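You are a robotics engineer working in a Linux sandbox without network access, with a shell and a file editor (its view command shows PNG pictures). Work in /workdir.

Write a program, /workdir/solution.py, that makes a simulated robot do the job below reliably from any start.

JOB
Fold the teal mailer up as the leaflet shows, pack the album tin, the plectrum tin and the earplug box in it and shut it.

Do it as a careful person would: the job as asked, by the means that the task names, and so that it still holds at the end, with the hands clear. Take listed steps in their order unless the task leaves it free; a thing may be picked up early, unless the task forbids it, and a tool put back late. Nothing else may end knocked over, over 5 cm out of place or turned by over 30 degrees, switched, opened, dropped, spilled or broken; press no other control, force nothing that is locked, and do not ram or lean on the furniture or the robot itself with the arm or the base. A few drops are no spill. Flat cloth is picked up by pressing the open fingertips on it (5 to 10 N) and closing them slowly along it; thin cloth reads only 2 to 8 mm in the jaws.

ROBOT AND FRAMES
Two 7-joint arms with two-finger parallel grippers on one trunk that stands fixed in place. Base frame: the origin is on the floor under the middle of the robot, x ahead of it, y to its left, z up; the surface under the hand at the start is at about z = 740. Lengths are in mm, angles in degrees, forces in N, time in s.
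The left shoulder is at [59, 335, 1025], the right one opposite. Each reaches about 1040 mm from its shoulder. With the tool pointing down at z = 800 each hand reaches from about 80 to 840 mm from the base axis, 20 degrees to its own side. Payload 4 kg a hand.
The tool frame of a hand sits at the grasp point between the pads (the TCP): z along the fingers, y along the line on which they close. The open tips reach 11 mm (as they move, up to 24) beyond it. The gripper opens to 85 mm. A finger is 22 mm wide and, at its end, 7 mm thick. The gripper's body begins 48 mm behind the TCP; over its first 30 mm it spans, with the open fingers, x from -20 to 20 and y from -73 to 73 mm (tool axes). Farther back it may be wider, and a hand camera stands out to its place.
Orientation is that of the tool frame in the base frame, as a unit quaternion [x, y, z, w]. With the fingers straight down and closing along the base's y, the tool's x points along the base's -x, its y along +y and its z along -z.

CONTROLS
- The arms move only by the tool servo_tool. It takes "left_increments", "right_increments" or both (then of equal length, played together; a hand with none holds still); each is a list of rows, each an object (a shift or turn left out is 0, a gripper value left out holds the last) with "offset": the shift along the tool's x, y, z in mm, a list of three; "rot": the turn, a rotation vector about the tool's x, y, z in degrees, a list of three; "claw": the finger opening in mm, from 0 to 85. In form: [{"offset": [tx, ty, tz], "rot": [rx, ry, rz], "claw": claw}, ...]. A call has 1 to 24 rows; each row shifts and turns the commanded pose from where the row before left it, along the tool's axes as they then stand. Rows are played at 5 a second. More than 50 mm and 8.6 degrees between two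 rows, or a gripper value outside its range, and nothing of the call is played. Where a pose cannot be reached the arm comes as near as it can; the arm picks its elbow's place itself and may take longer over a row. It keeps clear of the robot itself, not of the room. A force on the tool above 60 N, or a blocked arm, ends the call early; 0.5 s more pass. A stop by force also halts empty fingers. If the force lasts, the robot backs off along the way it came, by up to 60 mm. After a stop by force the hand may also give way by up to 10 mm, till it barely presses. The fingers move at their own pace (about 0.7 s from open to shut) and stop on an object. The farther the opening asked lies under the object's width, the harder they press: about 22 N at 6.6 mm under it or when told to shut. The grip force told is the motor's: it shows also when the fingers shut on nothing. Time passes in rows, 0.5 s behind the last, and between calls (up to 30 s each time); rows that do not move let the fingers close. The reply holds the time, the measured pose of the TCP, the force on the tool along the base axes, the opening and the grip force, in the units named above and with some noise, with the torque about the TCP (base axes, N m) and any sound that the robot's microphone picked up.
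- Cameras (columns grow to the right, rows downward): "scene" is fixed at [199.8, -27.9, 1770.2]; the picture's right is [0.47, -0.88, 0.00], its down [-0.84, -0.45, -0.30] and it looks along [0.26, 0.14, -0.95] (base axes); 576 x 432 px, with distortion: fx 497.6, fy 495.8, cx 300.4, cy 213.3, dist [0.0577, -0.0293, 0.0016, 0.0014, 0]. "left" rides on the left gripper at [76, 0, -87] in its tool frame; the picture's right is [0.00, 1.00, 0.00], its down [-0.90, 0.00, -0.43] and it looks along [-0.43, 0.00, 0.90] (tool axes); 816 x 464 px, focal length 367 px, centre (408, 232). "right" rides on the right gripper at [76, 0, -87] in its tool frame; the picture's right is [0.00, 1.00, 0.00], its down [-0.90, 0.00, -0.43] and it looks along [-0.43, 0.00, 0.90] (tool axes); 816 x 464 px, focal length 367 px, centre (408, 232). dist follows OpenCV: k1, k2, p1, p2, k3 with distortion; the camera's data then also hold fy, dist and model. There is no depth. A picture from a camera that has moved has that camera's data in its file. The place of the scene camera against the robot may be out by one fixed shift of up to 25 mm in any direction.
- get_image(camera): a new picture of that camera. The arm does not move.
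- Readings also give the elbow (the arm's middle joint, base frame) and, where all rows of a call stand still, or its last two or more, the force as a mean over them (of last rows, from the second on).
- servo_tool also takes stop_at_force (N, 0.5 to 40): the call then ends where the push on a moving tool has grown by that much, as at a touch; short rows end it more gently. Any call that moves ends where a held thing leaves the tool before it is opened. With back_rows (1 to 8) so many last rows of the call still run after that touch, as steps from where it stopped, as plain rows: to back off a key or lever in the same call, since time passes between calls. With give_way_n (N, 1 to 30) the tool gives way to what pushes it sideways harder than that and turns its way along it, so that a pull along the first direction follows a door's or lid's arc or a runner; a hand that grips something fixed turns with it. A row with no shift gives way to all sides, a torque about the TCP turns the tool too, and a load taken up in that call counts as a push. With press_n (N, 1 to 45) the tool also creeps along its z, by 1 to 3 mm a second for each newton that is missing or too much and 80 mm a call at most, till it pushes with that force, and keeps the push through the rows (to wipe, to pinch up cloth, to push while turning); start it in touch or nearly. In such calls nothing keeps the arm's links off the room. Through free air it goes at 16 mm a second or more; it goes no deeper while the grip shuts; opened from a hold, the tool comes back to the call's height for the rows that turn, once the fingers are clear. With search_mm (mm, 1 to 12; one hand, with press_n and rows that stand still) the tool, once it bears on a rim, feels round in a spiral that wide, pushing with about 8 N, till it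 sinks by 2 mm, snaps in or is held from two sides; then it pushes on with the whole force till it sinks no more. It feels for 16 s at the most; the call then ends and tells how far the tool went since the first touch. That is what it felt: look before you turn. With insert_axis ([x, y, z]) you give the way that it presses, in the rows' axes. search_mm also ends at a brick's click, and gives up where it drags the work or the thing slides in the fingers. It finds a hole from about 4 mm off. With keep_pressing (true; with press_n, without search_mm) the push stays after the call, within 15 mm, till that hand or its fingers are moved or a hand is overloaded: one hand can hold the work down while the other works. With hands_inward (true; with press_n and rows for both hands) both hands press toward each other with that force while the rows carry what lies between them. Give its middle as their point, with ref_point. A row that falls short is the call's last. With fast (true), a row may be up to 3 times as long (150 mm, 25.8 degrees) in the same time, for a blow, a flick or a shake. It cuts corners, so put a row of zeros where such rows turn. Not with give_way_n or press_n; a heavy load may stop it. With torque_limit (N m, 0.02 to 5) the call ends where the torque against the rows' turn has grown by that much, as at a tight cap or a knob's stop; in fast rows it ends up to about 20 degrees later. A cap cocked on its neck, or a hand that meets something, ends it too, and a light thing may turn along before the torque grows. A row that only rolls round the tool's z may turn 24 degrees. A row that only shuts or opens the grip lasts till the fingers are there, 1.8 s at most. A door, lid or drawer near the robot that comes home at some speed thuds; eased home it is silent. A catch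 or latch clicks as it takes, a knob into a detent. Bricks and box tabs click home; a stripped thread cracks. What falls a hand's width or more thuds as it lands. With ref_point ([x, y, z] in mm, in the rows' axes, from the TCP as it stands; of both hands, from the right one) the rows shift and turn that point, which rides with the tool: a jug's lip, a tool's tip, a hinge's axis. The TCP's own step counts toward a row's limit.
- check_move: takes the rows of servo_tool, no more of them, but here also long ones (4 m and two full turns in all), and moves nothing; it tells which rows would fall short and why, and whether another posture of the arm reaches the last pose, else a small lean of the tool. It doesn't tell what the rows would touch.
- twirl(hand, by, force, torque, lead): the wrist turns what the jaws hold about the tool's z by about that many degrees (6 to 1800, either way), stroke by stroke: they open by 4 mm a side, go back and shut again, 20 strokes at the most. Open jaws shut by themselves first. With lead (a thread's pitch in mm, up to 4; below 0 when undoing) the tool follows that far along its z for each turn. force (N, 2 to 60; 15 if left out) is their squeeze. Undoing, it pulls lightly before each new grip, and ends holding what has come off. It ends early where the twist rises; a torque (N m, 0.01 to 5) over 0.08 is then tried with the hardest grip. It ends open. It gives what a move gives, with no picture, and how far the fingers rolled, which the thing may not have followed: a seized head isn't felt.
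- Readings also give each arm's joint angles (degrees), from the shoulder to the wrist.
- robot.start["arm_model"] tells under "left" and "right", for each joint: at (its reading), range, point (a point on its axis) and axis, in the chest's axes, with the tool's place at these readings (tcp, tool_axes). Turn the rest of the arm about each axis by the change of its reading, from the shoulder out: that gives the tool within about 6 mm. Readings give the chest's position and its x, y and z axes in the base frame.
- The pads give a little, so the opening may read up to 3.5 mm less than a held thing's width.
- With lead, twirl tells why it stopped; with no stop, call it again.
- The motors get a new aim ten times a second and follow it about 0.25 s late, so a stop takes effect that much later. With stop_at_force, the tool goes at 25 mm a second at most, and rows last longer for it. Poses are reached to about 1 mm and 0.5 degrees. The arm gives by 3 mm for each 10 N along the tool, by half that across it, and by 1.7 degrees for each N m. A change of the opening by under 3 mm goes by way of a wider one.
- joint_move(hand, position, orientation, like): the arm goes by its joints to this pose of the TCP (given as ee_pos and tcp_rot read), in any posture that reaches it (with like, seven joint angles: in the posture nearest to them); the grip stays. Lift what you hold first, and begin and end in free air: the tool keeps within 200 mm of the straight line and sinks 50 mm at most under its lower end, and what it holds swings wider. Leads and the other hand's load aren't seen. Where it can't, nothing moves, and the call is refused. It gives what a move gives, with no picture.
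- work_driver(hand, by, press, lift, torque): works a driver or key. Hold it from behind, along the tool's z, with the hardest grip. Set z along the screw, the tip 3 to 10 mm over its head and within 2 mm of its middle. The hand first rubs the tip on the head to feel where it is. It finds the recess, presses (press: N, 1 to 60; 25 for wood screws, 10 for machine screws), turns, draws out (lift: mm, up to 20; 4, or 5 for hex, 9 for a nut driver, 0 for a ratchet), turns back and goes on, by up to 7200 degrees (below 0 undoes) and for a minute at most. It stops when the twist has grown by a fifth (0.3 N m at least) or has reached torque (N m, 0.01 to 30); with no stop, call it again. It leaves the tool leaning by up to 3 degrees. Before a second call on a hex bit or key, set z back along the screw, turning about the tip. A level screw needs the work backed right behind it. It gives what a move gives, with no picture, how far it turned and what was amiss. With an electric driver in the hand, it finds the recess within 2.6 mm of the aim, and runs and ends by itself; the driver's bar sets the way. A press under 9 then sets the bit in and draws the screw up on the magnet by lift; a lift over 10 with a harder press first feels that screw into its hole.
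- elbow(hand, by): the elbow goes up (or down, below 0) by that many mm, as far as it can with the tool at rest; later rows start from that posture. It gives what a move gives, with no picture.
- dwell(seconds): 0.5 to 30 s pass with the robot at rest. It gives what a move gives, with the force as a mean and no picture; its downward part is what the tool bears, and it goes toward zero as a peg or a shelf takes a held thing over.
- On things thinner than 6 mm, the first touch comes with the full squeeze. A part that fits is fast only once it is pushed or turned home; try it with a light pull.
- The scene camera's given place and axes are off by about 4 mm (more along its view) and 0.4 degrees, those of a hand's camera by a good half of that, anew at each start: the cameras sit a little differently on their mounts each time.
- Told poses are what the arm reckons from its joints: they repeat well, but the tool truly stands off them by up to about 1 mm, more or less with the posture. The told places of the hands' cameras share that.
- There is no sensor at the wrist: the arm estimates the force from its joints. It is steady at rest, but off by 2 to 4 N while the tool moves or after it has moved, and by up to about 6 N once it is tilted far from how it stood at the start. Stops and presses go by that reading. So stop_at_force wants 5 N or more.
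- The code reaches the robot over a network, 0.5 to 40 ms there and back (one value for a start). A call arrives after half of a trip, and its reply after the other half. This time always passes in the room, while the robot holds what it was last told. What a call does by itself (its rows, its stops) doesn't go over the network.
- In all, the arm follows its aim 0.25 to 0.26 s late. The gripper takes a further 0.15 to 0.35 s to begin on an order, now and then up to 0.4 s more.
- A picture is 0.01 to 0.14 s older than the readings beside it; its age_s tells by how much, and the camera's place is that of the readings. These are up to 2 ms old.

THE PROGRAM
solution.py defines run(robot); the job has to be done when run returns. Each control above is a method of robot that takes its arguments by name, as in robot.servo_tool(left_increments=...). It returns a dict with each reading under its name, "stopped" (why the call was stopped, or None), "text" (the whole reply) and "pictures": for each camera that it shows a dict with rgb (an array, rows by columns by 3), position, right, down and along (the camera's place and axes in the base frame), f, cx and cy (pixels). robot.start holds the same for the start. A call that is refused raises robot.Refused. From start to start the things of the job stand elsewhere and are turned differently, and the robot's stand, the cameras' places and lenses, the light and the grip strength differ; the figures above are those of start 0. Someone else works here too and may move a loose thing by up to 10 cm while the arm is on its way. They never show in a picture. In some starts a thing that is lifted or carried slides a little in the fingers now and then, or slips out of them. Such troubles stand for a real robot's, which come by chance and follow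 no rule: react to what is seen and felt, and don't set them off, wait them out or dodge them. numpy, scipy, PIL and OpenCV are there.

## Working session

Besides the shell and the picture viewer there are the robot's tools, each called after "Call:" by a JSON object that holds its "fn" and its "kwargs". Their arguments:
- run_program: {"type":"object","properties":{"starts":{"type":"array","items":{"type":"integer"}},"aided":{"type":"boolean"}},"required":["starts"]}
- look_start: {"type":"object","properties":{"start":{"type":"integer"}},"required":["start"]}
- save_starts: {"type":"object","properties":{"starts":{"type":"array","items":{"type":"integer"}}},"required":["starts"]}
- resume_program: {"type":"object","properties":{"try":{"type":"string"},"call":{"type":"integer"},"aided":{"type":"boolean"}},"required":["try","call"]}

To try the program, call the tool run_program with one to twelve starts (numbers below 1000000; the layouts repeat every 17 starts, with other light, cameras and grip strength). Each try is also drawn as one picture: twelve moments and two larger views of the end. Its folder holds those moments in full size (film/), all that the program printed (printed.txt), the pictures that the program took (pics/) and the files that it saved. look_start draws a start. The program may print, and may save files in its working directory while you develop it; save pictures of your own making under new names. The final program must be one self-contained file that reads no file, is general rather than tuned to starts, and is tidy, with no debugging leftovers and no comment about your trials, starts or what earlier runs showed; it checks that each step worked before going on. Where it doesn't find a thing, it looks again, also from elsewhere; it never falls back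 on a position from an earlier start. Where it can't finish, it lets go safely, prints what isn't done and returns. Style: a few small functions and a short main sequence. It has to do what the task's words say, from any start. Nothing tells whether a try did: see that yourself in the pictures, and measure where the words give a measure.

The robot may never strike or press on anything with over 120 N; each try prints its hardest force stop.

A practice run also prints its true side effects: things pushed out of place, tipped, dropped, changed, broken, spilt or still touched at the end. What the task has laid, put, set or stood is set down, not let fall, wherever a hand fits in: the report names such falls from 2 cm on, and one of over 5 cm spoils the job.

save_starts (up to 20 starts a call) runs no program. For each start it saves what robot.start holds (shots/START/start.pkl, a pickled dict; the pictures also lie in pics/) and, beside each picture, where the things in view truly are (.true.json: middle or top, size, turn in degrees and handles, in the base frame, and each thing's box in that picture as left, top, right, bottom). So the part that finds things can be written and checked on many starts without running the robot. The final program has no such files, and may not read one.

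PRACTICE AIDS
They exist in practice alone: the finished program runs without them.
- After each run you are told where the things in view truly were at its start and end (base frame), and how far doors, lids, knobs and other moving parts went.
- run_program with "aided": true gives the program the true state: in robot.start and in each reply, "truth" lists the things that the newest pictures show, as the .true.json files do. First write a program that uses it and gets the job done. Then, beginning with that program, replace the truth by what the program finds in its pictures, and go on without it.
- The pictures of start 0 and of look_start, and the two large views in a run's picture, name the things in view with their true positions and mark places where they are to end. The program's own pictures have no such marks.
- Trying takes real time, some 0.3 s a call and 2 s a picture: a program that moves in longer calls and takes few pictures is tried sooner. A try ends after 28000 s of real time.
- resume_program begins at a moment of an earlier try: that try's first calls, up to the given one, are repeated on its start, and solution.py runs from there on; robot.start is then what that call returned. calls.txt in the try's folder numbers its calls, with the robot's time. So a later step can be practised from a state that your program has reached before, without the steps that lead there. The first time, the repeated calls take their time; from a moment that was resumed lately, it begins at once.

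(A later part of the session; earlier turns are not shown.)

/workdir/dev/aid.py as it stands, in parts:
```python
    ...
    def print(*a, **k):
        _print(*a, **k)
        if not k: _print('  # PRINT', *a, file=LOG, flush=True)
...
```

View /tmp/m306.png

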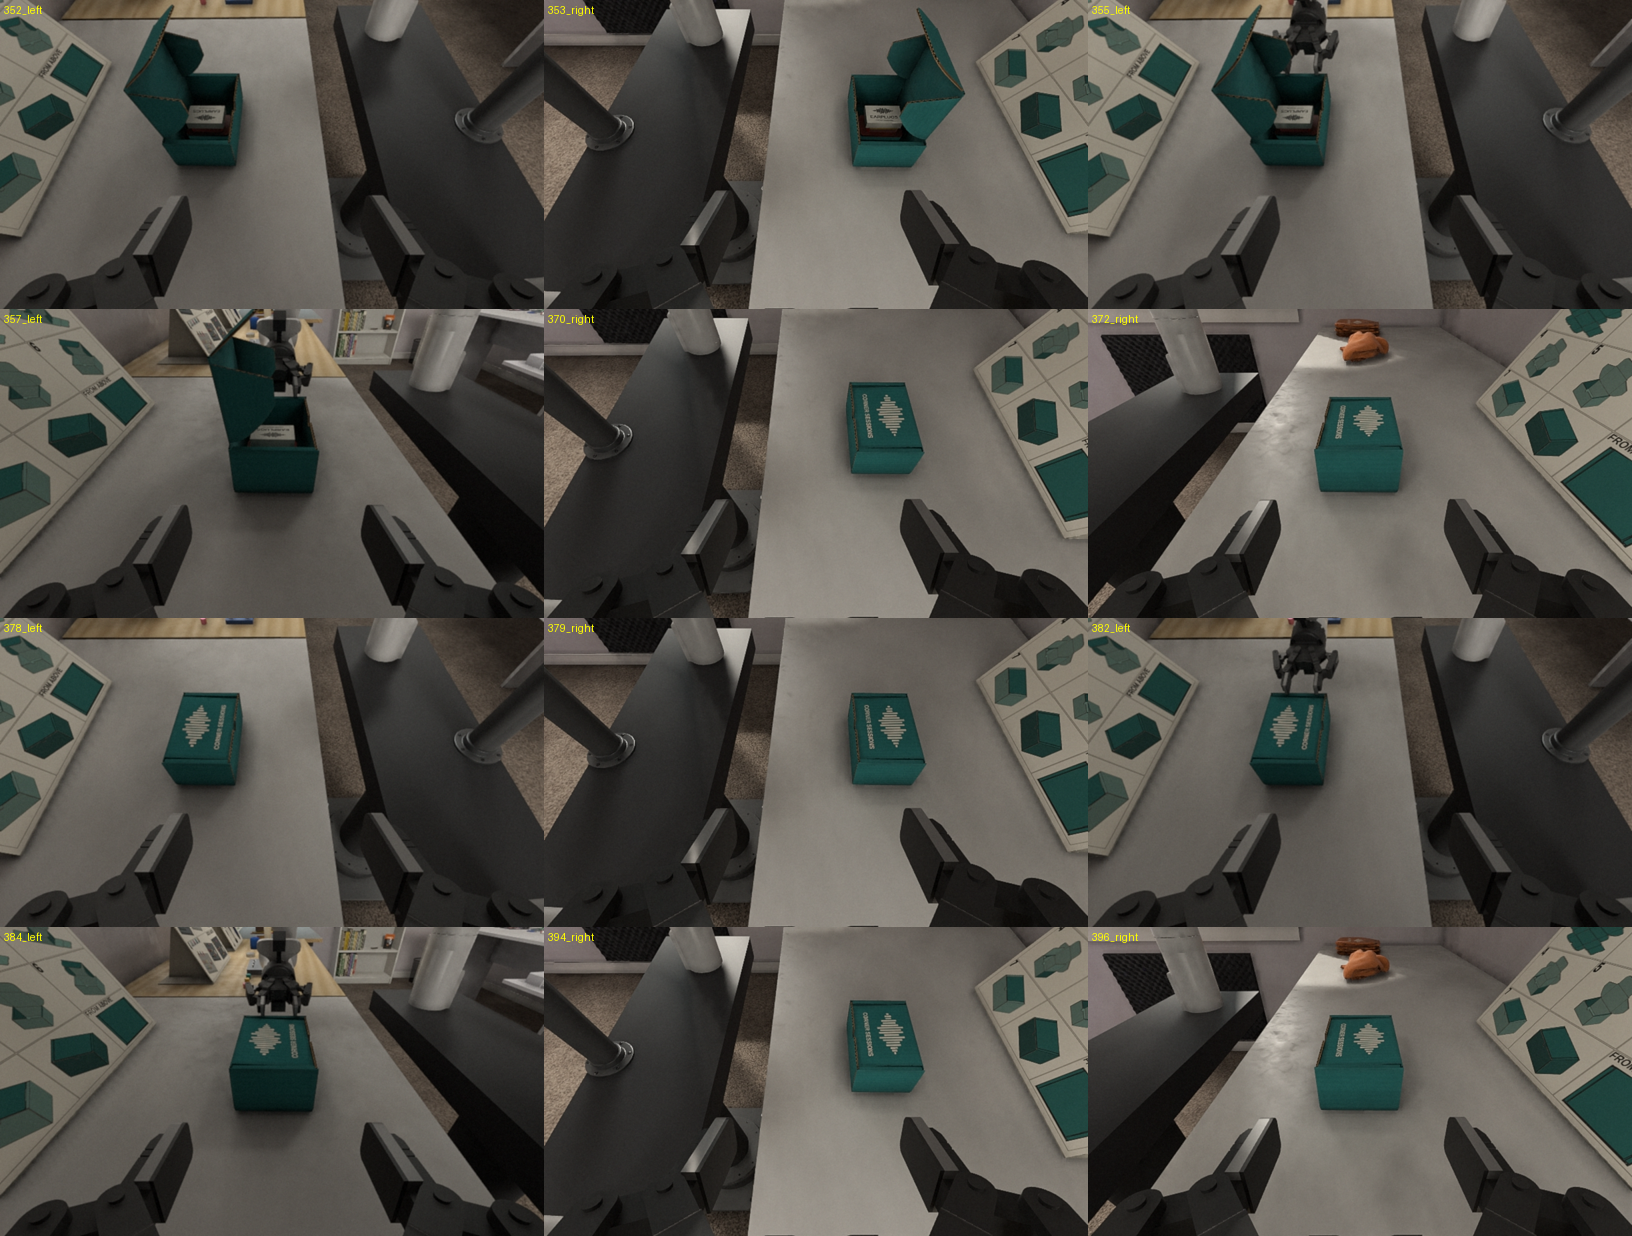

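View /tmp/ends059.png

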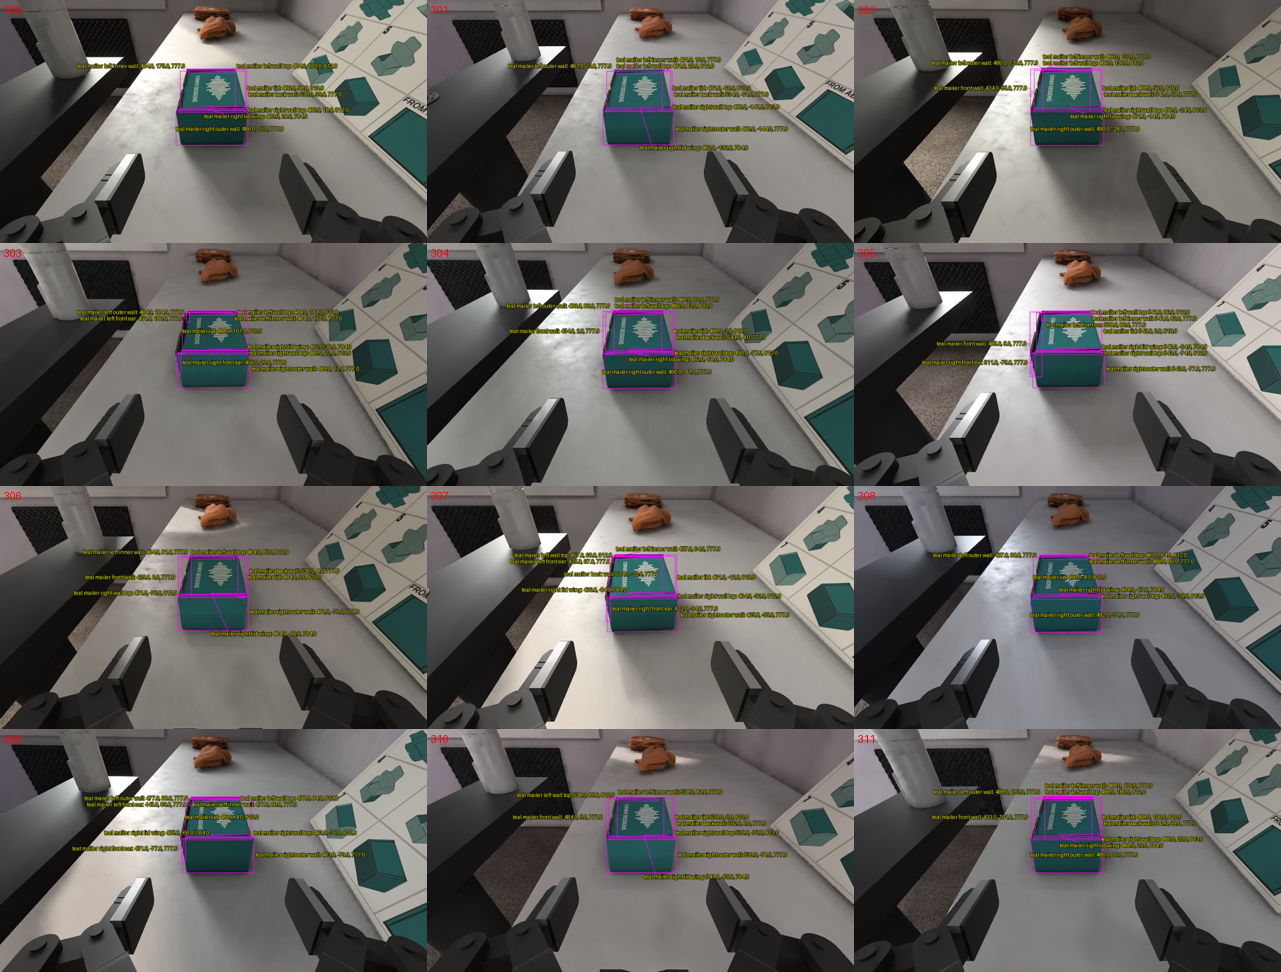

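```bash
cd /workdir && python3 - <<'E'
from PIL import Image, ImageDraw, ImageEnhance
import glob
M=Image.new('RGB',(1600,1000))
def last(s,k): return sorted(glob.glob(f'runs/059_start{s}/pics/*_right.png'))[k]
for i,(f) in enumerate([last(306,-2),last(311,-2),last(302,-2),last(303,-2),last(306,-1),last(311,-1),last(302,-1),last(303,-1)]):
    im=Image.open(f).convert('RGB')
    box=(430,95,590,295) if i<4 else (325,110,485,310)
    im=im.crop(box).resize((400,500),Image.LANCZOS).point(lambda v:int(255*(v/255)**0.6))
    ImageDraw.Draw(im).text((4,4),f[9:],fill='red')
    M.paste(im,(i%4*400,i//4*500))
M.save('/tmp/z.png')
im=Image.open('runs/059_start306/film/11_814s.png'); print(im.size)
E
```

```text
(640, 400)
```

View /tmp/z.png

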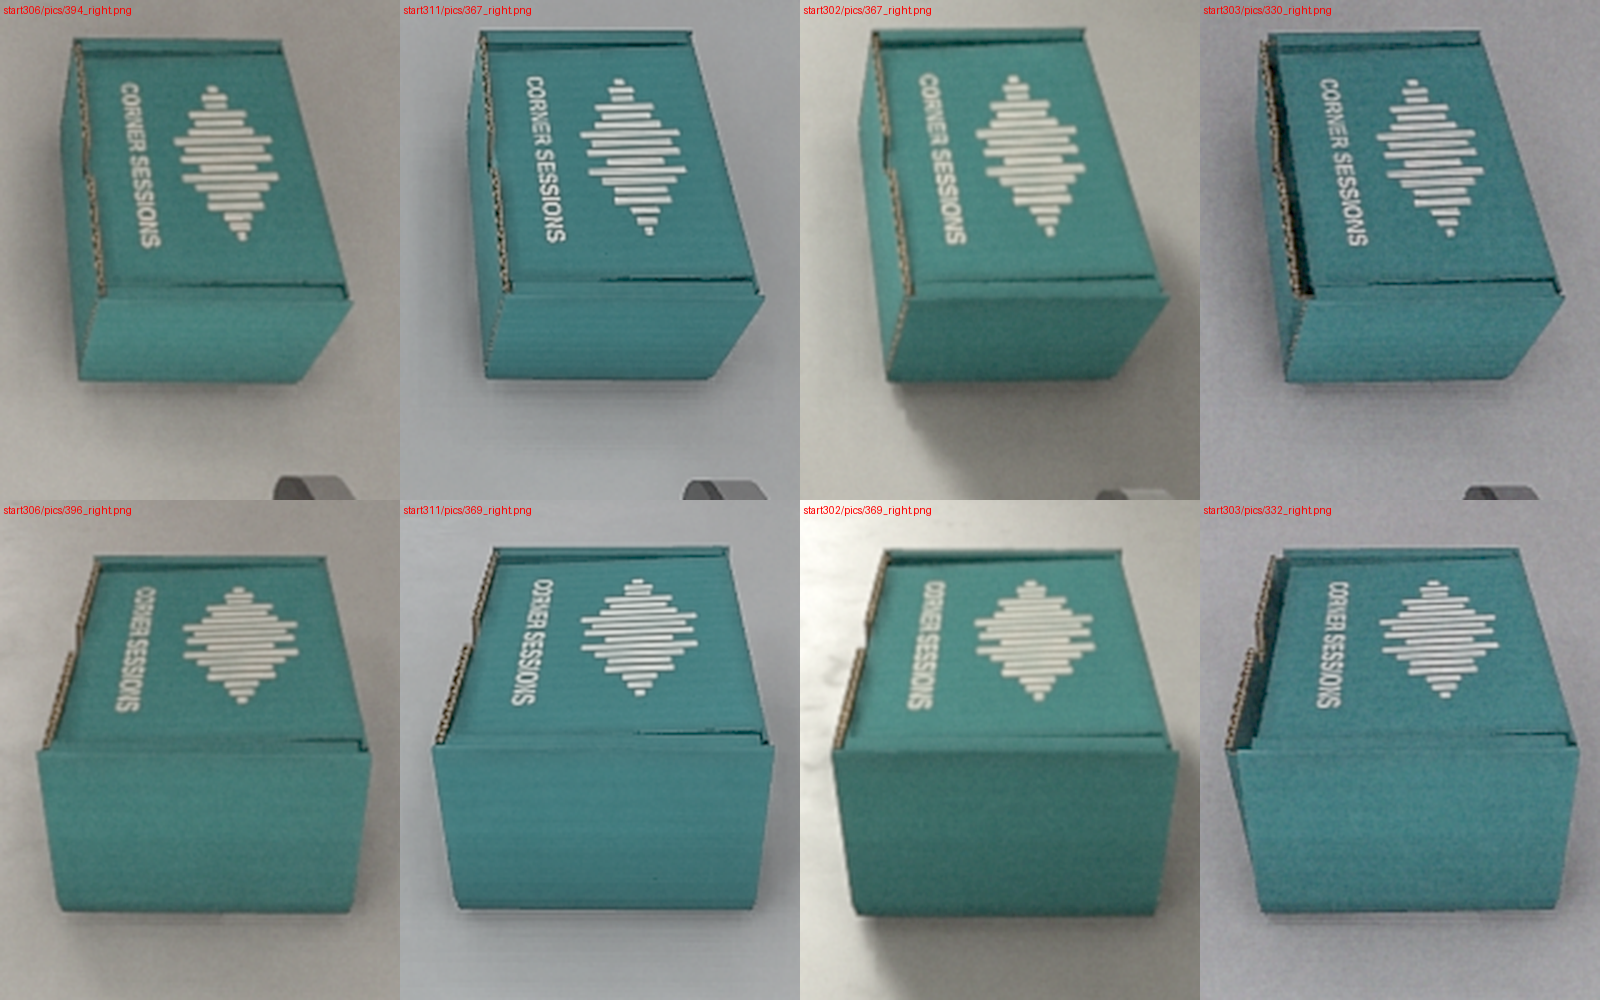

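```bash
cd /workdir; sed -n 60,260p src/a_core.py
```

```text
def distance(A, B):
    return np.linalg.norm(A[:3, 3] - B[:3, 3])


def on_table(x, y, yaw, height=0):
    return shift(x, y, TABLE + height) @ turn(Z, yaw)


# ---------------------------------------------------------------- the blank

def make_panels():
    """name: (parent, point on the crease, crease axis, outline), all as the blank lies flat."""
    def whole(half):
        return half + [(-x, y) for x, y in half[::-1]]

    ear = [(80, 57), (124, 57), (129, 62), (129, 106.5), (104.5, 120), (80, 122)]
    panels = {
        "floor": (None, (0, 0), X, whole([(83.3, -54), (83.3, 54)])),
        "front": ("floor", (0, -54), -X, whole([(80, -124), (80, -54)])),
        "back": ("floor", (0, 54), X, whole([(80, 54), (80, 125)])),
        "lid": ("back", (0, 125), X, whole([(72.1, 125), (72.1, 229.5)])),
        "flap": ("lid", (0, 229.5), X, whole([(67, 229.5), (67, 274), (64.5, 284), (57.5, 291), (48, 293.5)])),
    }
    sides = {
        "front ear": ("front", 80, [(x, -y) for x, y in ear[::-1]]),
        "back ear": ("back", 80, ear),
        "wing": ("lid", 72.1, [(72.1, 127.3), (84, 129.5), (100, 138), (117, 152), (133, 171), (133, 200.5), (72.1, 222)]),
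        "wall": ("floor", 83.3, [(83.3, -54.5), (154.3, -54.5), (154.3, 54.5), (83.3, 54.5)]),
        "top": ("wall", 154.3, [(154.3, -51), (161.2, -51), (161.2, 51), (154.3, 51)]),
        "inner": ("top", 161.2, [(161.2, -51), (229, -47.7), (229, 47.7), (161.2, 51)]),
    }
    for side, sign in (("right", 1), ("left", -1)):
        for name, (parent, crease, outline) in sides.items():
            parent = f"{side} {parent}" if parent in sides else parent
            outline = [(sign * x, y) for x, y in outline[::sign]]
            panels[f"{side} {name}"] = (parent, (sign * crease, 0), -sign * Y, outline)
    return panels


PANELS = make_panels()


def panel_poses(frame, folds):
    poses = {None: frame}
    for name, (parent, point, axis, _) in PANELS.items():
        poses[name] = poses[parent] @ turn(axis, folds.get(name, 0), (*point, CARD / 2))
    return poses


# ---------------------------------------------------------------- hands

def tip_reach(claw):
    """How far the fingertips stand beyond the TCP at this opening."""
    return np.sqrt(57.5 ** 2 - (claw / 2 - 5.5) ** 2) - 33.3


def attitude(camera, out=0, back=0):
    """Fingers down with the camera toward a heading, then the wrist leant outward and backward."""
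    return turn(X, -back) @ turn(Y, out) @ turn(Z, camera) @ turn(X, 180)


def tips(point, att, claw=0, x=0, y=0):
    """The waypoint that brings the spot (x, y) of the fingertips' plane to a point."""
    return shift(point) @ att @ shift(-x, -y, -tip_reach(claw)), claw


class Hand:
    """One arm, with the pose that it was last told."""

    def __init__(self, rig, name):
        self.rig, self.name = rig, name
        self.sign = 1 if name == "right" else -1
        self.shoulder = np.array([59, -335 * self.sign])
        self.aim, self.claw = self.pose(), 85

    def read(self, what):
        return np.array(self.rig.reply[f"{self.name}_{what}"])

    def pose(self):
        T = shift(self.read("ee_pos"))
        T[:3, :3] = Rotation.from_quat(self.read("tcp_rot")).as_matrix()
        return T

    def mirrored(self, T):
        return np.diag([self.sign, 1, 1, 1]) @ T @ np.diag([1, self.sign, 1, 1])

    def place(self, frame, way):
        """Right-hand waypoints in a frame, as this hand's waypoints in the base frame."""
        return [(frame @ self.mirrored(T), claw) for T, claw in way]

    def steps(self, way, step):
        """Waypoints cut into steps that fit one row each."""
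        poses, (start, opening) = [], (self.aim, self.claw)
        for goal, claw in way:
            travel = goal[:3, 3] - start[:3, 3]
            swing = Rotation.from_matrix(start[:3, :3].T @ goal[:3, :3]).as_rotvec(degrees=True)
            count = int(max(np.linalg.norm(travel) / step, np.linalg.norm(swing) / 8.5)) + 1
            for part in np.arange(1, count + 1) / count:
                poses.append((shift(travel * part) @ start @ turn(swing, part), opening + (claw - opening) * part))
            start, opening = goal, claw
        return poses

    def row(self, goal, claw):
        change = np.linalg.inv(self.aim) @ goal
        self.aim = goal
        if abs(claw - self.claw) > 3:  # the gripper makes a smaller change by way of a wider opening
            self.claw = claw if claw > 3 else 0
        swing = Rotation.from_matrix(change[:3, :3]).as_rotvec(degrees=True)
        return {"offset": change[:3, 3].tolist(), "rot": swing.tolist(), "claw": float(np.clip(claw, 0, 85))}

    def go(self, frame, way, step=45, **guard):
        return self.rig.play({self: self.place(frame, way)}, step, **guard)

    def draw_back(self, claw=50, far=130):
        """Stop pressing, open and come away along the fingers."""
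        rest = self.pose()
        self.rig.play({self: [(rest, self.claw)] + [(rest, claw)] * 4 + [(rest @ shift(0, 0, -far), claw)]})


class Rig:
    """The robot and its latest readings."""

    def __init__(self, robot):
        self.robot, self.reply, self.clicks = robot, robot.start, 0
        self.left, self.right = self.hands = Hand(self, "left"), Hand(self, "right")
        self.left.other, self.right.other = self.right, self.left

    def call(self, control, **arguments):
        try:
            self.reply = {**self.reply, **getattr(self.robot, control)(**arguments)}
        except self.robot.Refused as refusal:
            self.resync()
            raise Failed(str(refusal)) from refusal
        self.clicks += self.reply["text"].count("click")
        return self.reply

    def wait(self, seconds):
        self.call("dwell", seconds=seconds)

    def resync(self):
        for hand in self.hands:
            hand.aim = hand.pose()

    def play(self, ways, step=45, **guard):
        """Move one hand or both through waypoints in the base frame. With stop_at_force, tell whether they touched."""
        steps = {hand: hand.steps(way, step) for hand, way in ways.items()}
        count = max(map(len, steps.values()), default=0)
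        for first in range(0, count, 24):
            rows = {f"{hand.name}_increments": [hand.row(*poses[min(i, len(poses) - 1)])
                                                for i in range(first, min(first + 24, count))]
                    for hand, poses in steps.items()}
            reply = self.call("servo_tool", **rows, **guard)
            if "left the tool" in (reply["stopped"] or ""):  # also told where the fingers only let go of card
                done = first + int(re.search(r"\d+|$", reply["stopped"])[0] or 1) - 1
                holds = {hand: [(hand.aim, hand.claw)] for hand in self.hands if hand not in steps}
                self.resync()
                self.play(holds)
                return self.play({hand: poses[min(done, len(poses) - 1):] for hand, poses in steps.items()}, step, **guard)
            if reply["stopped"] or "out of reach" in reply["text"]:
                self.resync()
                if guard and reply["stopped"]:
                    return True
                raise Failed(reply["stopped"] or "a pose was out of reach")
        return False

    def view(self, hand):
        return View(hand.name, self.call("get_image", camera=hand.name)["pictures"][hand.name])

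    def views(self, poses):
        """Take the open hands up and over to these poses, and a picture with each."""
        def way(hand, goal):
            return [(shift(0, 0, max(0, TABLE + 130 - hand.aim[2, 3])) @ hand.aim, hand.claw), (goal, 85), (goal, 85)]

        ways = {hand: way(hand, goal) for hand, goal in poses.items()
                if hand.claw < 80 or abs((hand.aim - goal) * (200, 200, 200, 1)).max() > 20}
        if ways:
            self.play(ways)
        return [self.view(hand) for hand in poses]

    def park(self, *hands):
        self.play({hand: [(shift(440, -330 * hand.sign, 1050) @ attitude(180), 85)] for hand in hands})

    def get_ready(self):
        """Bring both arms into the posture that all moves begin from."""
        for hand in self.hands:
            goal = shift(460, -260 * hand.sign, 1050) @ attitude(180)
            self.call("joint_move", hand=hand.name, position=goal[:3, 3].tolist(), like=[-10, 25, -38, 82, 15, 78, 150],
                      orientation=Rotation.from_matrix(goal[:3, :3]).as_quat().tolist())
            hand.aim = goal

    def let_go(self):
        """Set down what is carried, open the hands and take them out of the way."""
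        for hand in self.hands:
            if hand.read("grip_force") > 8 and 30 < hand.read("gripper_width") < 55:
                with contextlib.suppress(Failed):
                    self.play({hand: [(shift(0, 0, TABLE + 25 - hand.aim[2, 3]) @ hand.aim, hand.claw)]}, stop_at_force=9)
            if hand.pose()[2, 3] < TABLE + 260:
                with contextlib.suppress(Failed):
                    hand.draw_back(min(85, hand.read("gripper_width") + 30), 90)
```

```bash
cd /workdir && cat src/d_fold.py; sed -n 125,215p runs/059_start307/calls.txt | awk '{printf "%s %s %s | ", $1,$2,$4}'
```

```text
# ---------------------------------------------------------------- folding

def lift_off(hand, height=70):
    claw = 85 if hand.claw else 0
    hand.rig.play({hand: [(hand.aim, claw), (shift(0, 0, height) @ hand.aim, claw)]})


def pinches(hand):
    return 1 < hand.read("gripper_width") < 14


def pin_floor(hand, frame, y):
    hand.go(frame, [tips((30, y, z), attitude(270, 40, -6)) for z in (110, 20, 8, 2, -7)])


def pin_side(hand, frame):
    hand.go(frame, [tips((185, 0, CARD + z), attitude(180, 58), 60, x=-11) for z in (70, 13, 2, -6, -15)])


def at_edge(radius, angle, camera, up=0, roll=0, yaw=0, finger=0, claw=54):
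    """Two fingers side by side behind a panel. Its crease is the X axis and it lies toward -Y."""
    point = apply(turn(X, -angle), (finger * (claw / 2 + 3), -radius, 0))
    spot = (finger * (claw / 2 + 3), 11, up - tip_reach(claw))
    return shift(point) @ turn(Z, yaw) @ turn(Y, roll) @ shift(np.negative(spot)) @ attitude(camera), claw


def pry(hand, crease, length, camera):
    """Raise a flat panel's edge: one finger rubs it up until the other can get below it."""
    def first(gap, height, roll, yaw):
        T, claw = at_edge(length + gap, 0, camera, 0, roll, yaw, -1)
        return shift(0, 0, height) @ T, claw

    hand.go(crease, [first(10, z, -1, -7) for z in (60, 14, 3, -1, -1)]
            + [first(gap, -0.7, -1, -7) for gap in (2, -3, -6)])
    give = (hand.aim - hand.pose())[:3, 3] @ crease[:3, 1]
    hand.go(crease @ shift(0, np.clip(6 - give, -2, 3), 0),
            [first(-6, -0.7, -1, -7), first(-6, 5, 3.5, -7), first(-7, 11, 9, -5), first(-5, 13, 10.5, 2), first(-1, 13, 10.5, 7)])


def swing(length, angles, camera):
    """Carry a pried panel round by its edge."""
    return [at_edge(length - np.interp(a, (15, 40), (6, 3)), a, camera, np.interp(a, (10, 40), (10, 14)),
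                    *np.interp(a, (25, 70), (1, 0)) * np.array((10.5, 7)), 1) for a in angles]


def lift_panel(hand, crease, length, camera, angle):
    pry(hand, crease, length, camera)
    hand.go(crease, swing(length, np.linspace(np.degrees(14 / length), angle, 10), camera))


def on_wing(back, lid, claw, out=0, tilt=0):
    """The fingers either side of the lid's right wing."""
    T, _ = tips((84, 178, CARD / 2), turn(Z, 20) @ attitude(90, 90))
    wing = panel_poses(np.eye(4), {"back": back, "lid": lid, "right wing": tilt})["right wing"]
    return wing @ T @ shift(0, 0, -out), claw


def lift_lid(box, table):
    """Swing the lid and back wall up once, so that they stay off the table."""
    hand, holder = box.rig.right, box.rig.left
    crease = box.frame @ turn(Z, 180) @ shift(0, -54, 0)
    hand.go(crease, [(shift(0, 0, 100) @ at_edge(235, 0, 270)[0], 54)])
    pin_floor(holder, box.frame, np.clip(table.front + 25 - box["x"], -20, 0))
    lift_panel(hand, crease, 239.5, 270, 90)
    hand.go(crease, swing(245, (75, 60, 45), 270) + swing(285, (48,), 270))
    hand.go(box.frame, [(shift(230, 150, 240) @ attitude(130, 45), 70)])
    box.look(hand, {"back": 27, "lid": 12})
    check(box["back"] > 18, "the lid did not come up")


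def raise_back(box, table):
    """Take the lid by a wing, draw the blank to where it is folded and bend the back wall well past upright."""
    rig, hand, holder = box.rig, box.rig.right, box.rig.left
    if box["back"] <= 18:
        lay_out(box, table)
        lift_lid(box, table)
    else:
        pin_side(holder, box.frame)
    back, lid, goal = box["back"], box["lid"], table.places()[1]
    hand.go(box.frame, [on_wing(back, lid, 70, out, 14) for out in (150, 80, 0)] + [on_wing(back, lid, 0, 0, 14)] * 4)
    check(pinches(hand), "the fingers missed the lid's wing")
    hand.go(box.frame, [on_wing(back + (95 - back) * part, lid * (1 - part), 0) for part in np.linspace(0.2, 1, 8)]
            + [on_wing(angle, 0, 0) for angle in (85, 75, 65, 55, 45)])
    lift_off(holder)
    hand.go(goal, [on_wing(45, 0, 0)], step=14)
    box.look(holder, {"x": goal[0, 3], "y": goal[1, 3], "yaw": -90, "back": 45, "lid": 0})
    pin_side(holder, box.frame)
    hand.go(box.frame, [on_wing(b, np.interp(b, (80, 157), (0, -64)), 0) for b in np.linspace(50, 157, 14)])
    rig.wait(6)
    hand.go(box.frame, [on_wing(b, lid, 0) for b, lid in ((145, -52), (130, -30), (115, -5), (100, -5), (86, -18))])
    hand.go(box.frame, [on_wing(86, -18, 50)] * 3 + [on_wing(86, -18, 50, 130)])
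    lift_off(holder)
    box.look(None, {"back": 82, "lid": -20, "left back ear": -12, "right back ear": -12})
    check(box["back"] > 74, "the back wall does not stay up")


def raise_front(box, table):
    rig, hand, holder = box.rig, box.rig.right, box.rig.left
    crease = box.frame @ shift(0, -54, 0)
    if box["front"] < 28:
        hand.go(crease, [(shift(0, 0, 100) @ at_edge(80, 0, 270)[0], 54)])
        pin_floor(holder, box.frame, 5)
        lift_panel(hand, crease, 70, 270, 70)
        hand.go(crease, swing(75, (50, 30), 270) + [at_edge(78, 10, 270)])
        lift_off(holder, 110)
    else:
        hand.go(crease, [(shift(0, 0, z) @ at_edge(78, 10, 270)[0], 54) for z in (100, 0)])
    pin_side(holder, box.frame)
    hand.go(crease, [at_edge(56, angle, 270) for angle in (25, 40, 55, 70, 85, 100, 115, 128, 138, 146, 158)])
    rig.wait(6)
    hand.go(crease, [at_edge(56, angle, 270, claw=70) for angle in (158, 120, 100, 80, 60)] + [at_edge(120, 55, 270, claw=70)])
    lift_off(holder)
    box.look(None, {"front": 87, "left front ear": -12, "right front ear": -12})
    check(box["front"] > 79, "the front wall does not stay up")


def hold_back(hand, frame, angle):
    """Pinch the back wall from the side, set it upright and press it on the table."""
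    def on_wall(angle, claw, x=61, z=45):
        return turn(X, angle - 90, (0, 54, 0)) @ tips((x, 54, z), attitude(180, 76))[0], claw

    hand.go(frame, [on_wall(angle, 70, 190, 80), on_wall(angle, 70, 130, 52), on_wall(angle, 70)] + [on_wall(angle, 0)] * 4)
    hand.go(frame, [on_wall(87.5, 0), on_wall(87.5, 0, z=35)], step=5)
    check(pinches(hand), "the fingers missed the back wall")


def on_side(z, claw):
    return tips((80, -20, z), attitude(270, 0, -20), claw)


def hold_side(hand, frame):
    """Pinch a finished side wall from above and press it on the table."""
    hand.go(frame, [on_side(120, 45), on_side(50, 45)] + [on_side(48, 0)] * 4 + [on_side(43, 0), on_side(39, 0)])
    check(pinches(hand), "the fingers missed the side wall")


def fold_ear(hand, frame, end):
    """end is -1 for the front ear, 1 for the back one."""
    def behind(angle, gap=0):
        c, s = np.cos(np.radians(angle)), np.sin(np.radians(angle))
        offset = gap + 1.3 + max(5.5 * abs(s) + 6.5 * abs(c), 10 * abs(c))
        att = turn(Z, end * np.interp(angle, (30, 90), (15, 0))) @ attitude(180, 60)
        return tips((80 + 38 * c + offset * s, end * (55 - 38 * s + offset * c), 15.5), att)

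    start, _ = behind(0, 30)
    hand.go(frame, [(shift(60, 0, 30) @ start, 0), (start, 0)] + [behind(a) for a in np.linspace(0, 152, 13)])
    hand.rig.wait(4)
    hand.go(frame, [behind(125), behind(100), behind(90, 30), (shift(0, 0, 30) @ behind(90, 75)[0], 0)])


def set_upright(box, hand, wall, end):
    """Nudge the front or back wall until its ear lies low enough for the side wall to roll over it."""
    def outside(x, y):
        return tips((x, end * y, 45), attitude(180, 76))

    for stop in (60, 57):
        if box[wall] > 86.3:
            return
        hand.go(box.frame, [outside(150, 88)] + [outside(66, y) for y in (88, 72, 64, stop)])
        hand.rig.wait(1.5)
        hand.go(box.frame, [outside(66, 85), outside(165, 85)])
        box.look(hand)


def astride(rolled):
    """One fingertip outside the upright outer wall, the other on the inner wall, rolled over by so much."""
    top = min(90, 0.8 * rolled)
    pose = panel_poses(np.eye(4), {"right wall": 90, "right top": top, "right inner": rolled - top})["right inner"]
    upper = apply(pose, (161.2 + np.interp(rolled, (60, 80), (20, 16)), -10, 0))
    lean = np.interp(rolled, (60, 130), (62, 40))
    claw = (85 - upper[0]) / np.cos(np.radians(lean))
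    return tips(upper - np.interp(rolled, (90, 120), (0, 5)) * Z, attitude(270, lean), claw, y=claw / 2)


def raise_side(hand, frame):
    """Stand the outer wall up and break the two creases above it."""
    crease = frame @ turn(Z, 90 * hand.sign) @ shift(0, -83.3, 0)
    ridge = crease @ shift(0, 0, 76)
    lift_panel(hand, crease, 149.5, 90, 88)
    hand.go(ridge, [at_edge(58, a, 90) for a in np.linspace(105, 190, 8)])
    hand.rig.wait(2)
    hand.go(ridge, [at_edge(r, a, 90, claw=62) for r, a in ((58, 190), (58, 160), (58, 130), (58, 100), (100, 70), (170, 35))])


def roll_side(hand, frame):
    """Roll the inner wall over, draw its foot along the floor to the slots and press the tabs home."""
    def over_wall(claw, z, lean=0):
        return tips((85 - max(claw, 9.5) / 2, -10, z), attitude(270, lean), claw)

    (T, claw), clicks = astride(60), hand.rig.clicks
    hand.go(frame, [(shift(130, 0, -10) @ T, claw)])
    hand.go(frame, [(shift(60, 0, -8) @ T, claw), (T, claw)], step=20)
    hand.go(frame, [astride(a) for a in (70, 85, 100, 115, 130)] + [over_wall(34, 33, 20), over_wall(34, 22), over_wall(34, 12)], step=8)
    hand.go(frame, [over_wall(claw, z) for claw, z in ((27, 12), (21, 12), (15, 14), (9, 15), (5, 15)) for _ in range(2)])
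    for _ in range(2):
        hand.rig.play({hand: [(hand.pose(), 15)] * 4})
        hand.go(frame, [over_wall(15, 33)] + [over_wall(0, 33)] * 3)
        hand.go(frame, [over_wall(0, 20)], step=4)
        if hand.rig.clicks > clicks:
            break
    hand.draw_back(30, 70)
    hand.go(frame, [tips((77.5, -10, z), attitude(270)) for z in (100, 100, 100, 100, 82, 76, 71, 66, 62, 62, 62, 66, 72, 80, 140)])


def fold_side(box, table, side):
    hand = getattr(box.rig, side)
    if box.locked(side):
        return
    if box.locked(hand.other.name):
        hold_side(hand.other, box.frame)
    else:
        hold_back(hand.other, box.frame, box["back"])
    box.look(hand)
    if box[f"{side} wall"] < 20:
        for end, ear in ((-1, f"{side} front ear"), (1, f"{side} back ear")):
            if box[ear] < 75:
                fold_ear(hand, box.frame, end)
                box.look(hand, {ear: 86})
                check(box[ear] > 70, f"the {ear} does not stay folded")
        set_upright(box, hand, "back", 1)
        set_upright(box, hand, "front", -1)
        raise_side(hand, box.frame)
        box.look(hand, {f"{side} wall": 48, f"{side} top": 52})
        check(box[f"{side} wall"] > 25, f"the {side} wall did not come up")
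    roll_side(hand, box.frame)
    hand.other.draw_back()
    box.look(None, {f"{side} wall": 90, f"{side} top": 90, f"{side} inner": 90})
    check(box.locked(side), f"the {side} wall's tabs are not in their slots")
125 287.6 servo_tool | 126 290.7 servo_tool | 127 293.3 servo_tool | 128 294.6 servo_tool | 129 296.0 servo_tool | 130 297.3 servo_tool | 131 299.6 servo_tool | 132 303.3 servo_tool | 133 306.1 servo_tool | 134 309.6 servo_tool | 135 309.6 get_image | 136 309.7 get_image | 137 318.0 servo_tool | 138 318.0 get_image | 139 320.0 servo_tool | 140 320.0 get_image | 141 328.1 servo_tool | 142 330.9 servo_tool | 143 332.6 servo_tool | 144 335.1 servo_tool | 145 336.6 servo_tool | 146 344.5 joint_move | 147 346.7 joint_move | 148 348.2 servo_tool | 149 348.2 get_image | 150 348.3 get_image | 151 350.0 servo_tool | 152 350.1 get_image | 153 350.1 get_image | 154 363.9 servo_tool | 155 363.9 get_image | 156 363.9 get_image | 157 370.9 servo_tool | 158 370.9 get_image | 159 373.0 servo_tool | 160 373.0 get_image | 161 377.5 servo_tool | 162 383.2 servo_tool | 163 385.7 servo_tool | 164 388.4 servo_tool | 165 389.8 servo_tool | 166 394.9 joint_move | 167 397.1 joint_move | 168 398.7 servo_tool | 169 398.7 get_image | 170 398.7 get_image | 171 400.5 servo_tool | 172 400.5 get_image | 173 400.6 get_image | 174 413.9 servo_tool | 175 413.9 get_image | 176 413.9 get_image | 177 421.1 servo_tool | 178 421.1 get_image | 179 423.1 servo_tool | 180 423.1 get_image | 181 430.5 servo_tool | 182 435.0 dwell | 183 436.7 servo_tool | 184 438.9 servo_tool | 185 439.0 get_image | 186 440.9 servo_tool | 187 440.9 get_image | 188 448.2 servo_tool | 189 452.7 dwell | 190 454.4 servo_tool | 191 457.3 servo_tool | 192 457.3 get_image | 193 459.4 servo_tool | 194 459.4 get_image | 195 466.4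 servo_tool | 196 467.9 servo_tool | 197 470.4 servo_tool | 198 472.6 servo_tool | 199 475.1 dwell | 200 477.6 servo_tool | 201 479.9 servo_tool | 202 480.0 get_image | 203 482.1 servo_tool | 204 482.1 get_image | 205 489.4 servo_tool | 206 492.2 servo_tool | 207 495.4 servo_tool | 208 498.2 servo_tool | 209 499.6 servo_tool | 210 500.9 servo_tool | 211 502.2 servo_tool | 212 504.9 servo_tool | 213 508.6 servo_tool | 214 511.4 servo_tool | 215 515.1 servo_tool | 
```

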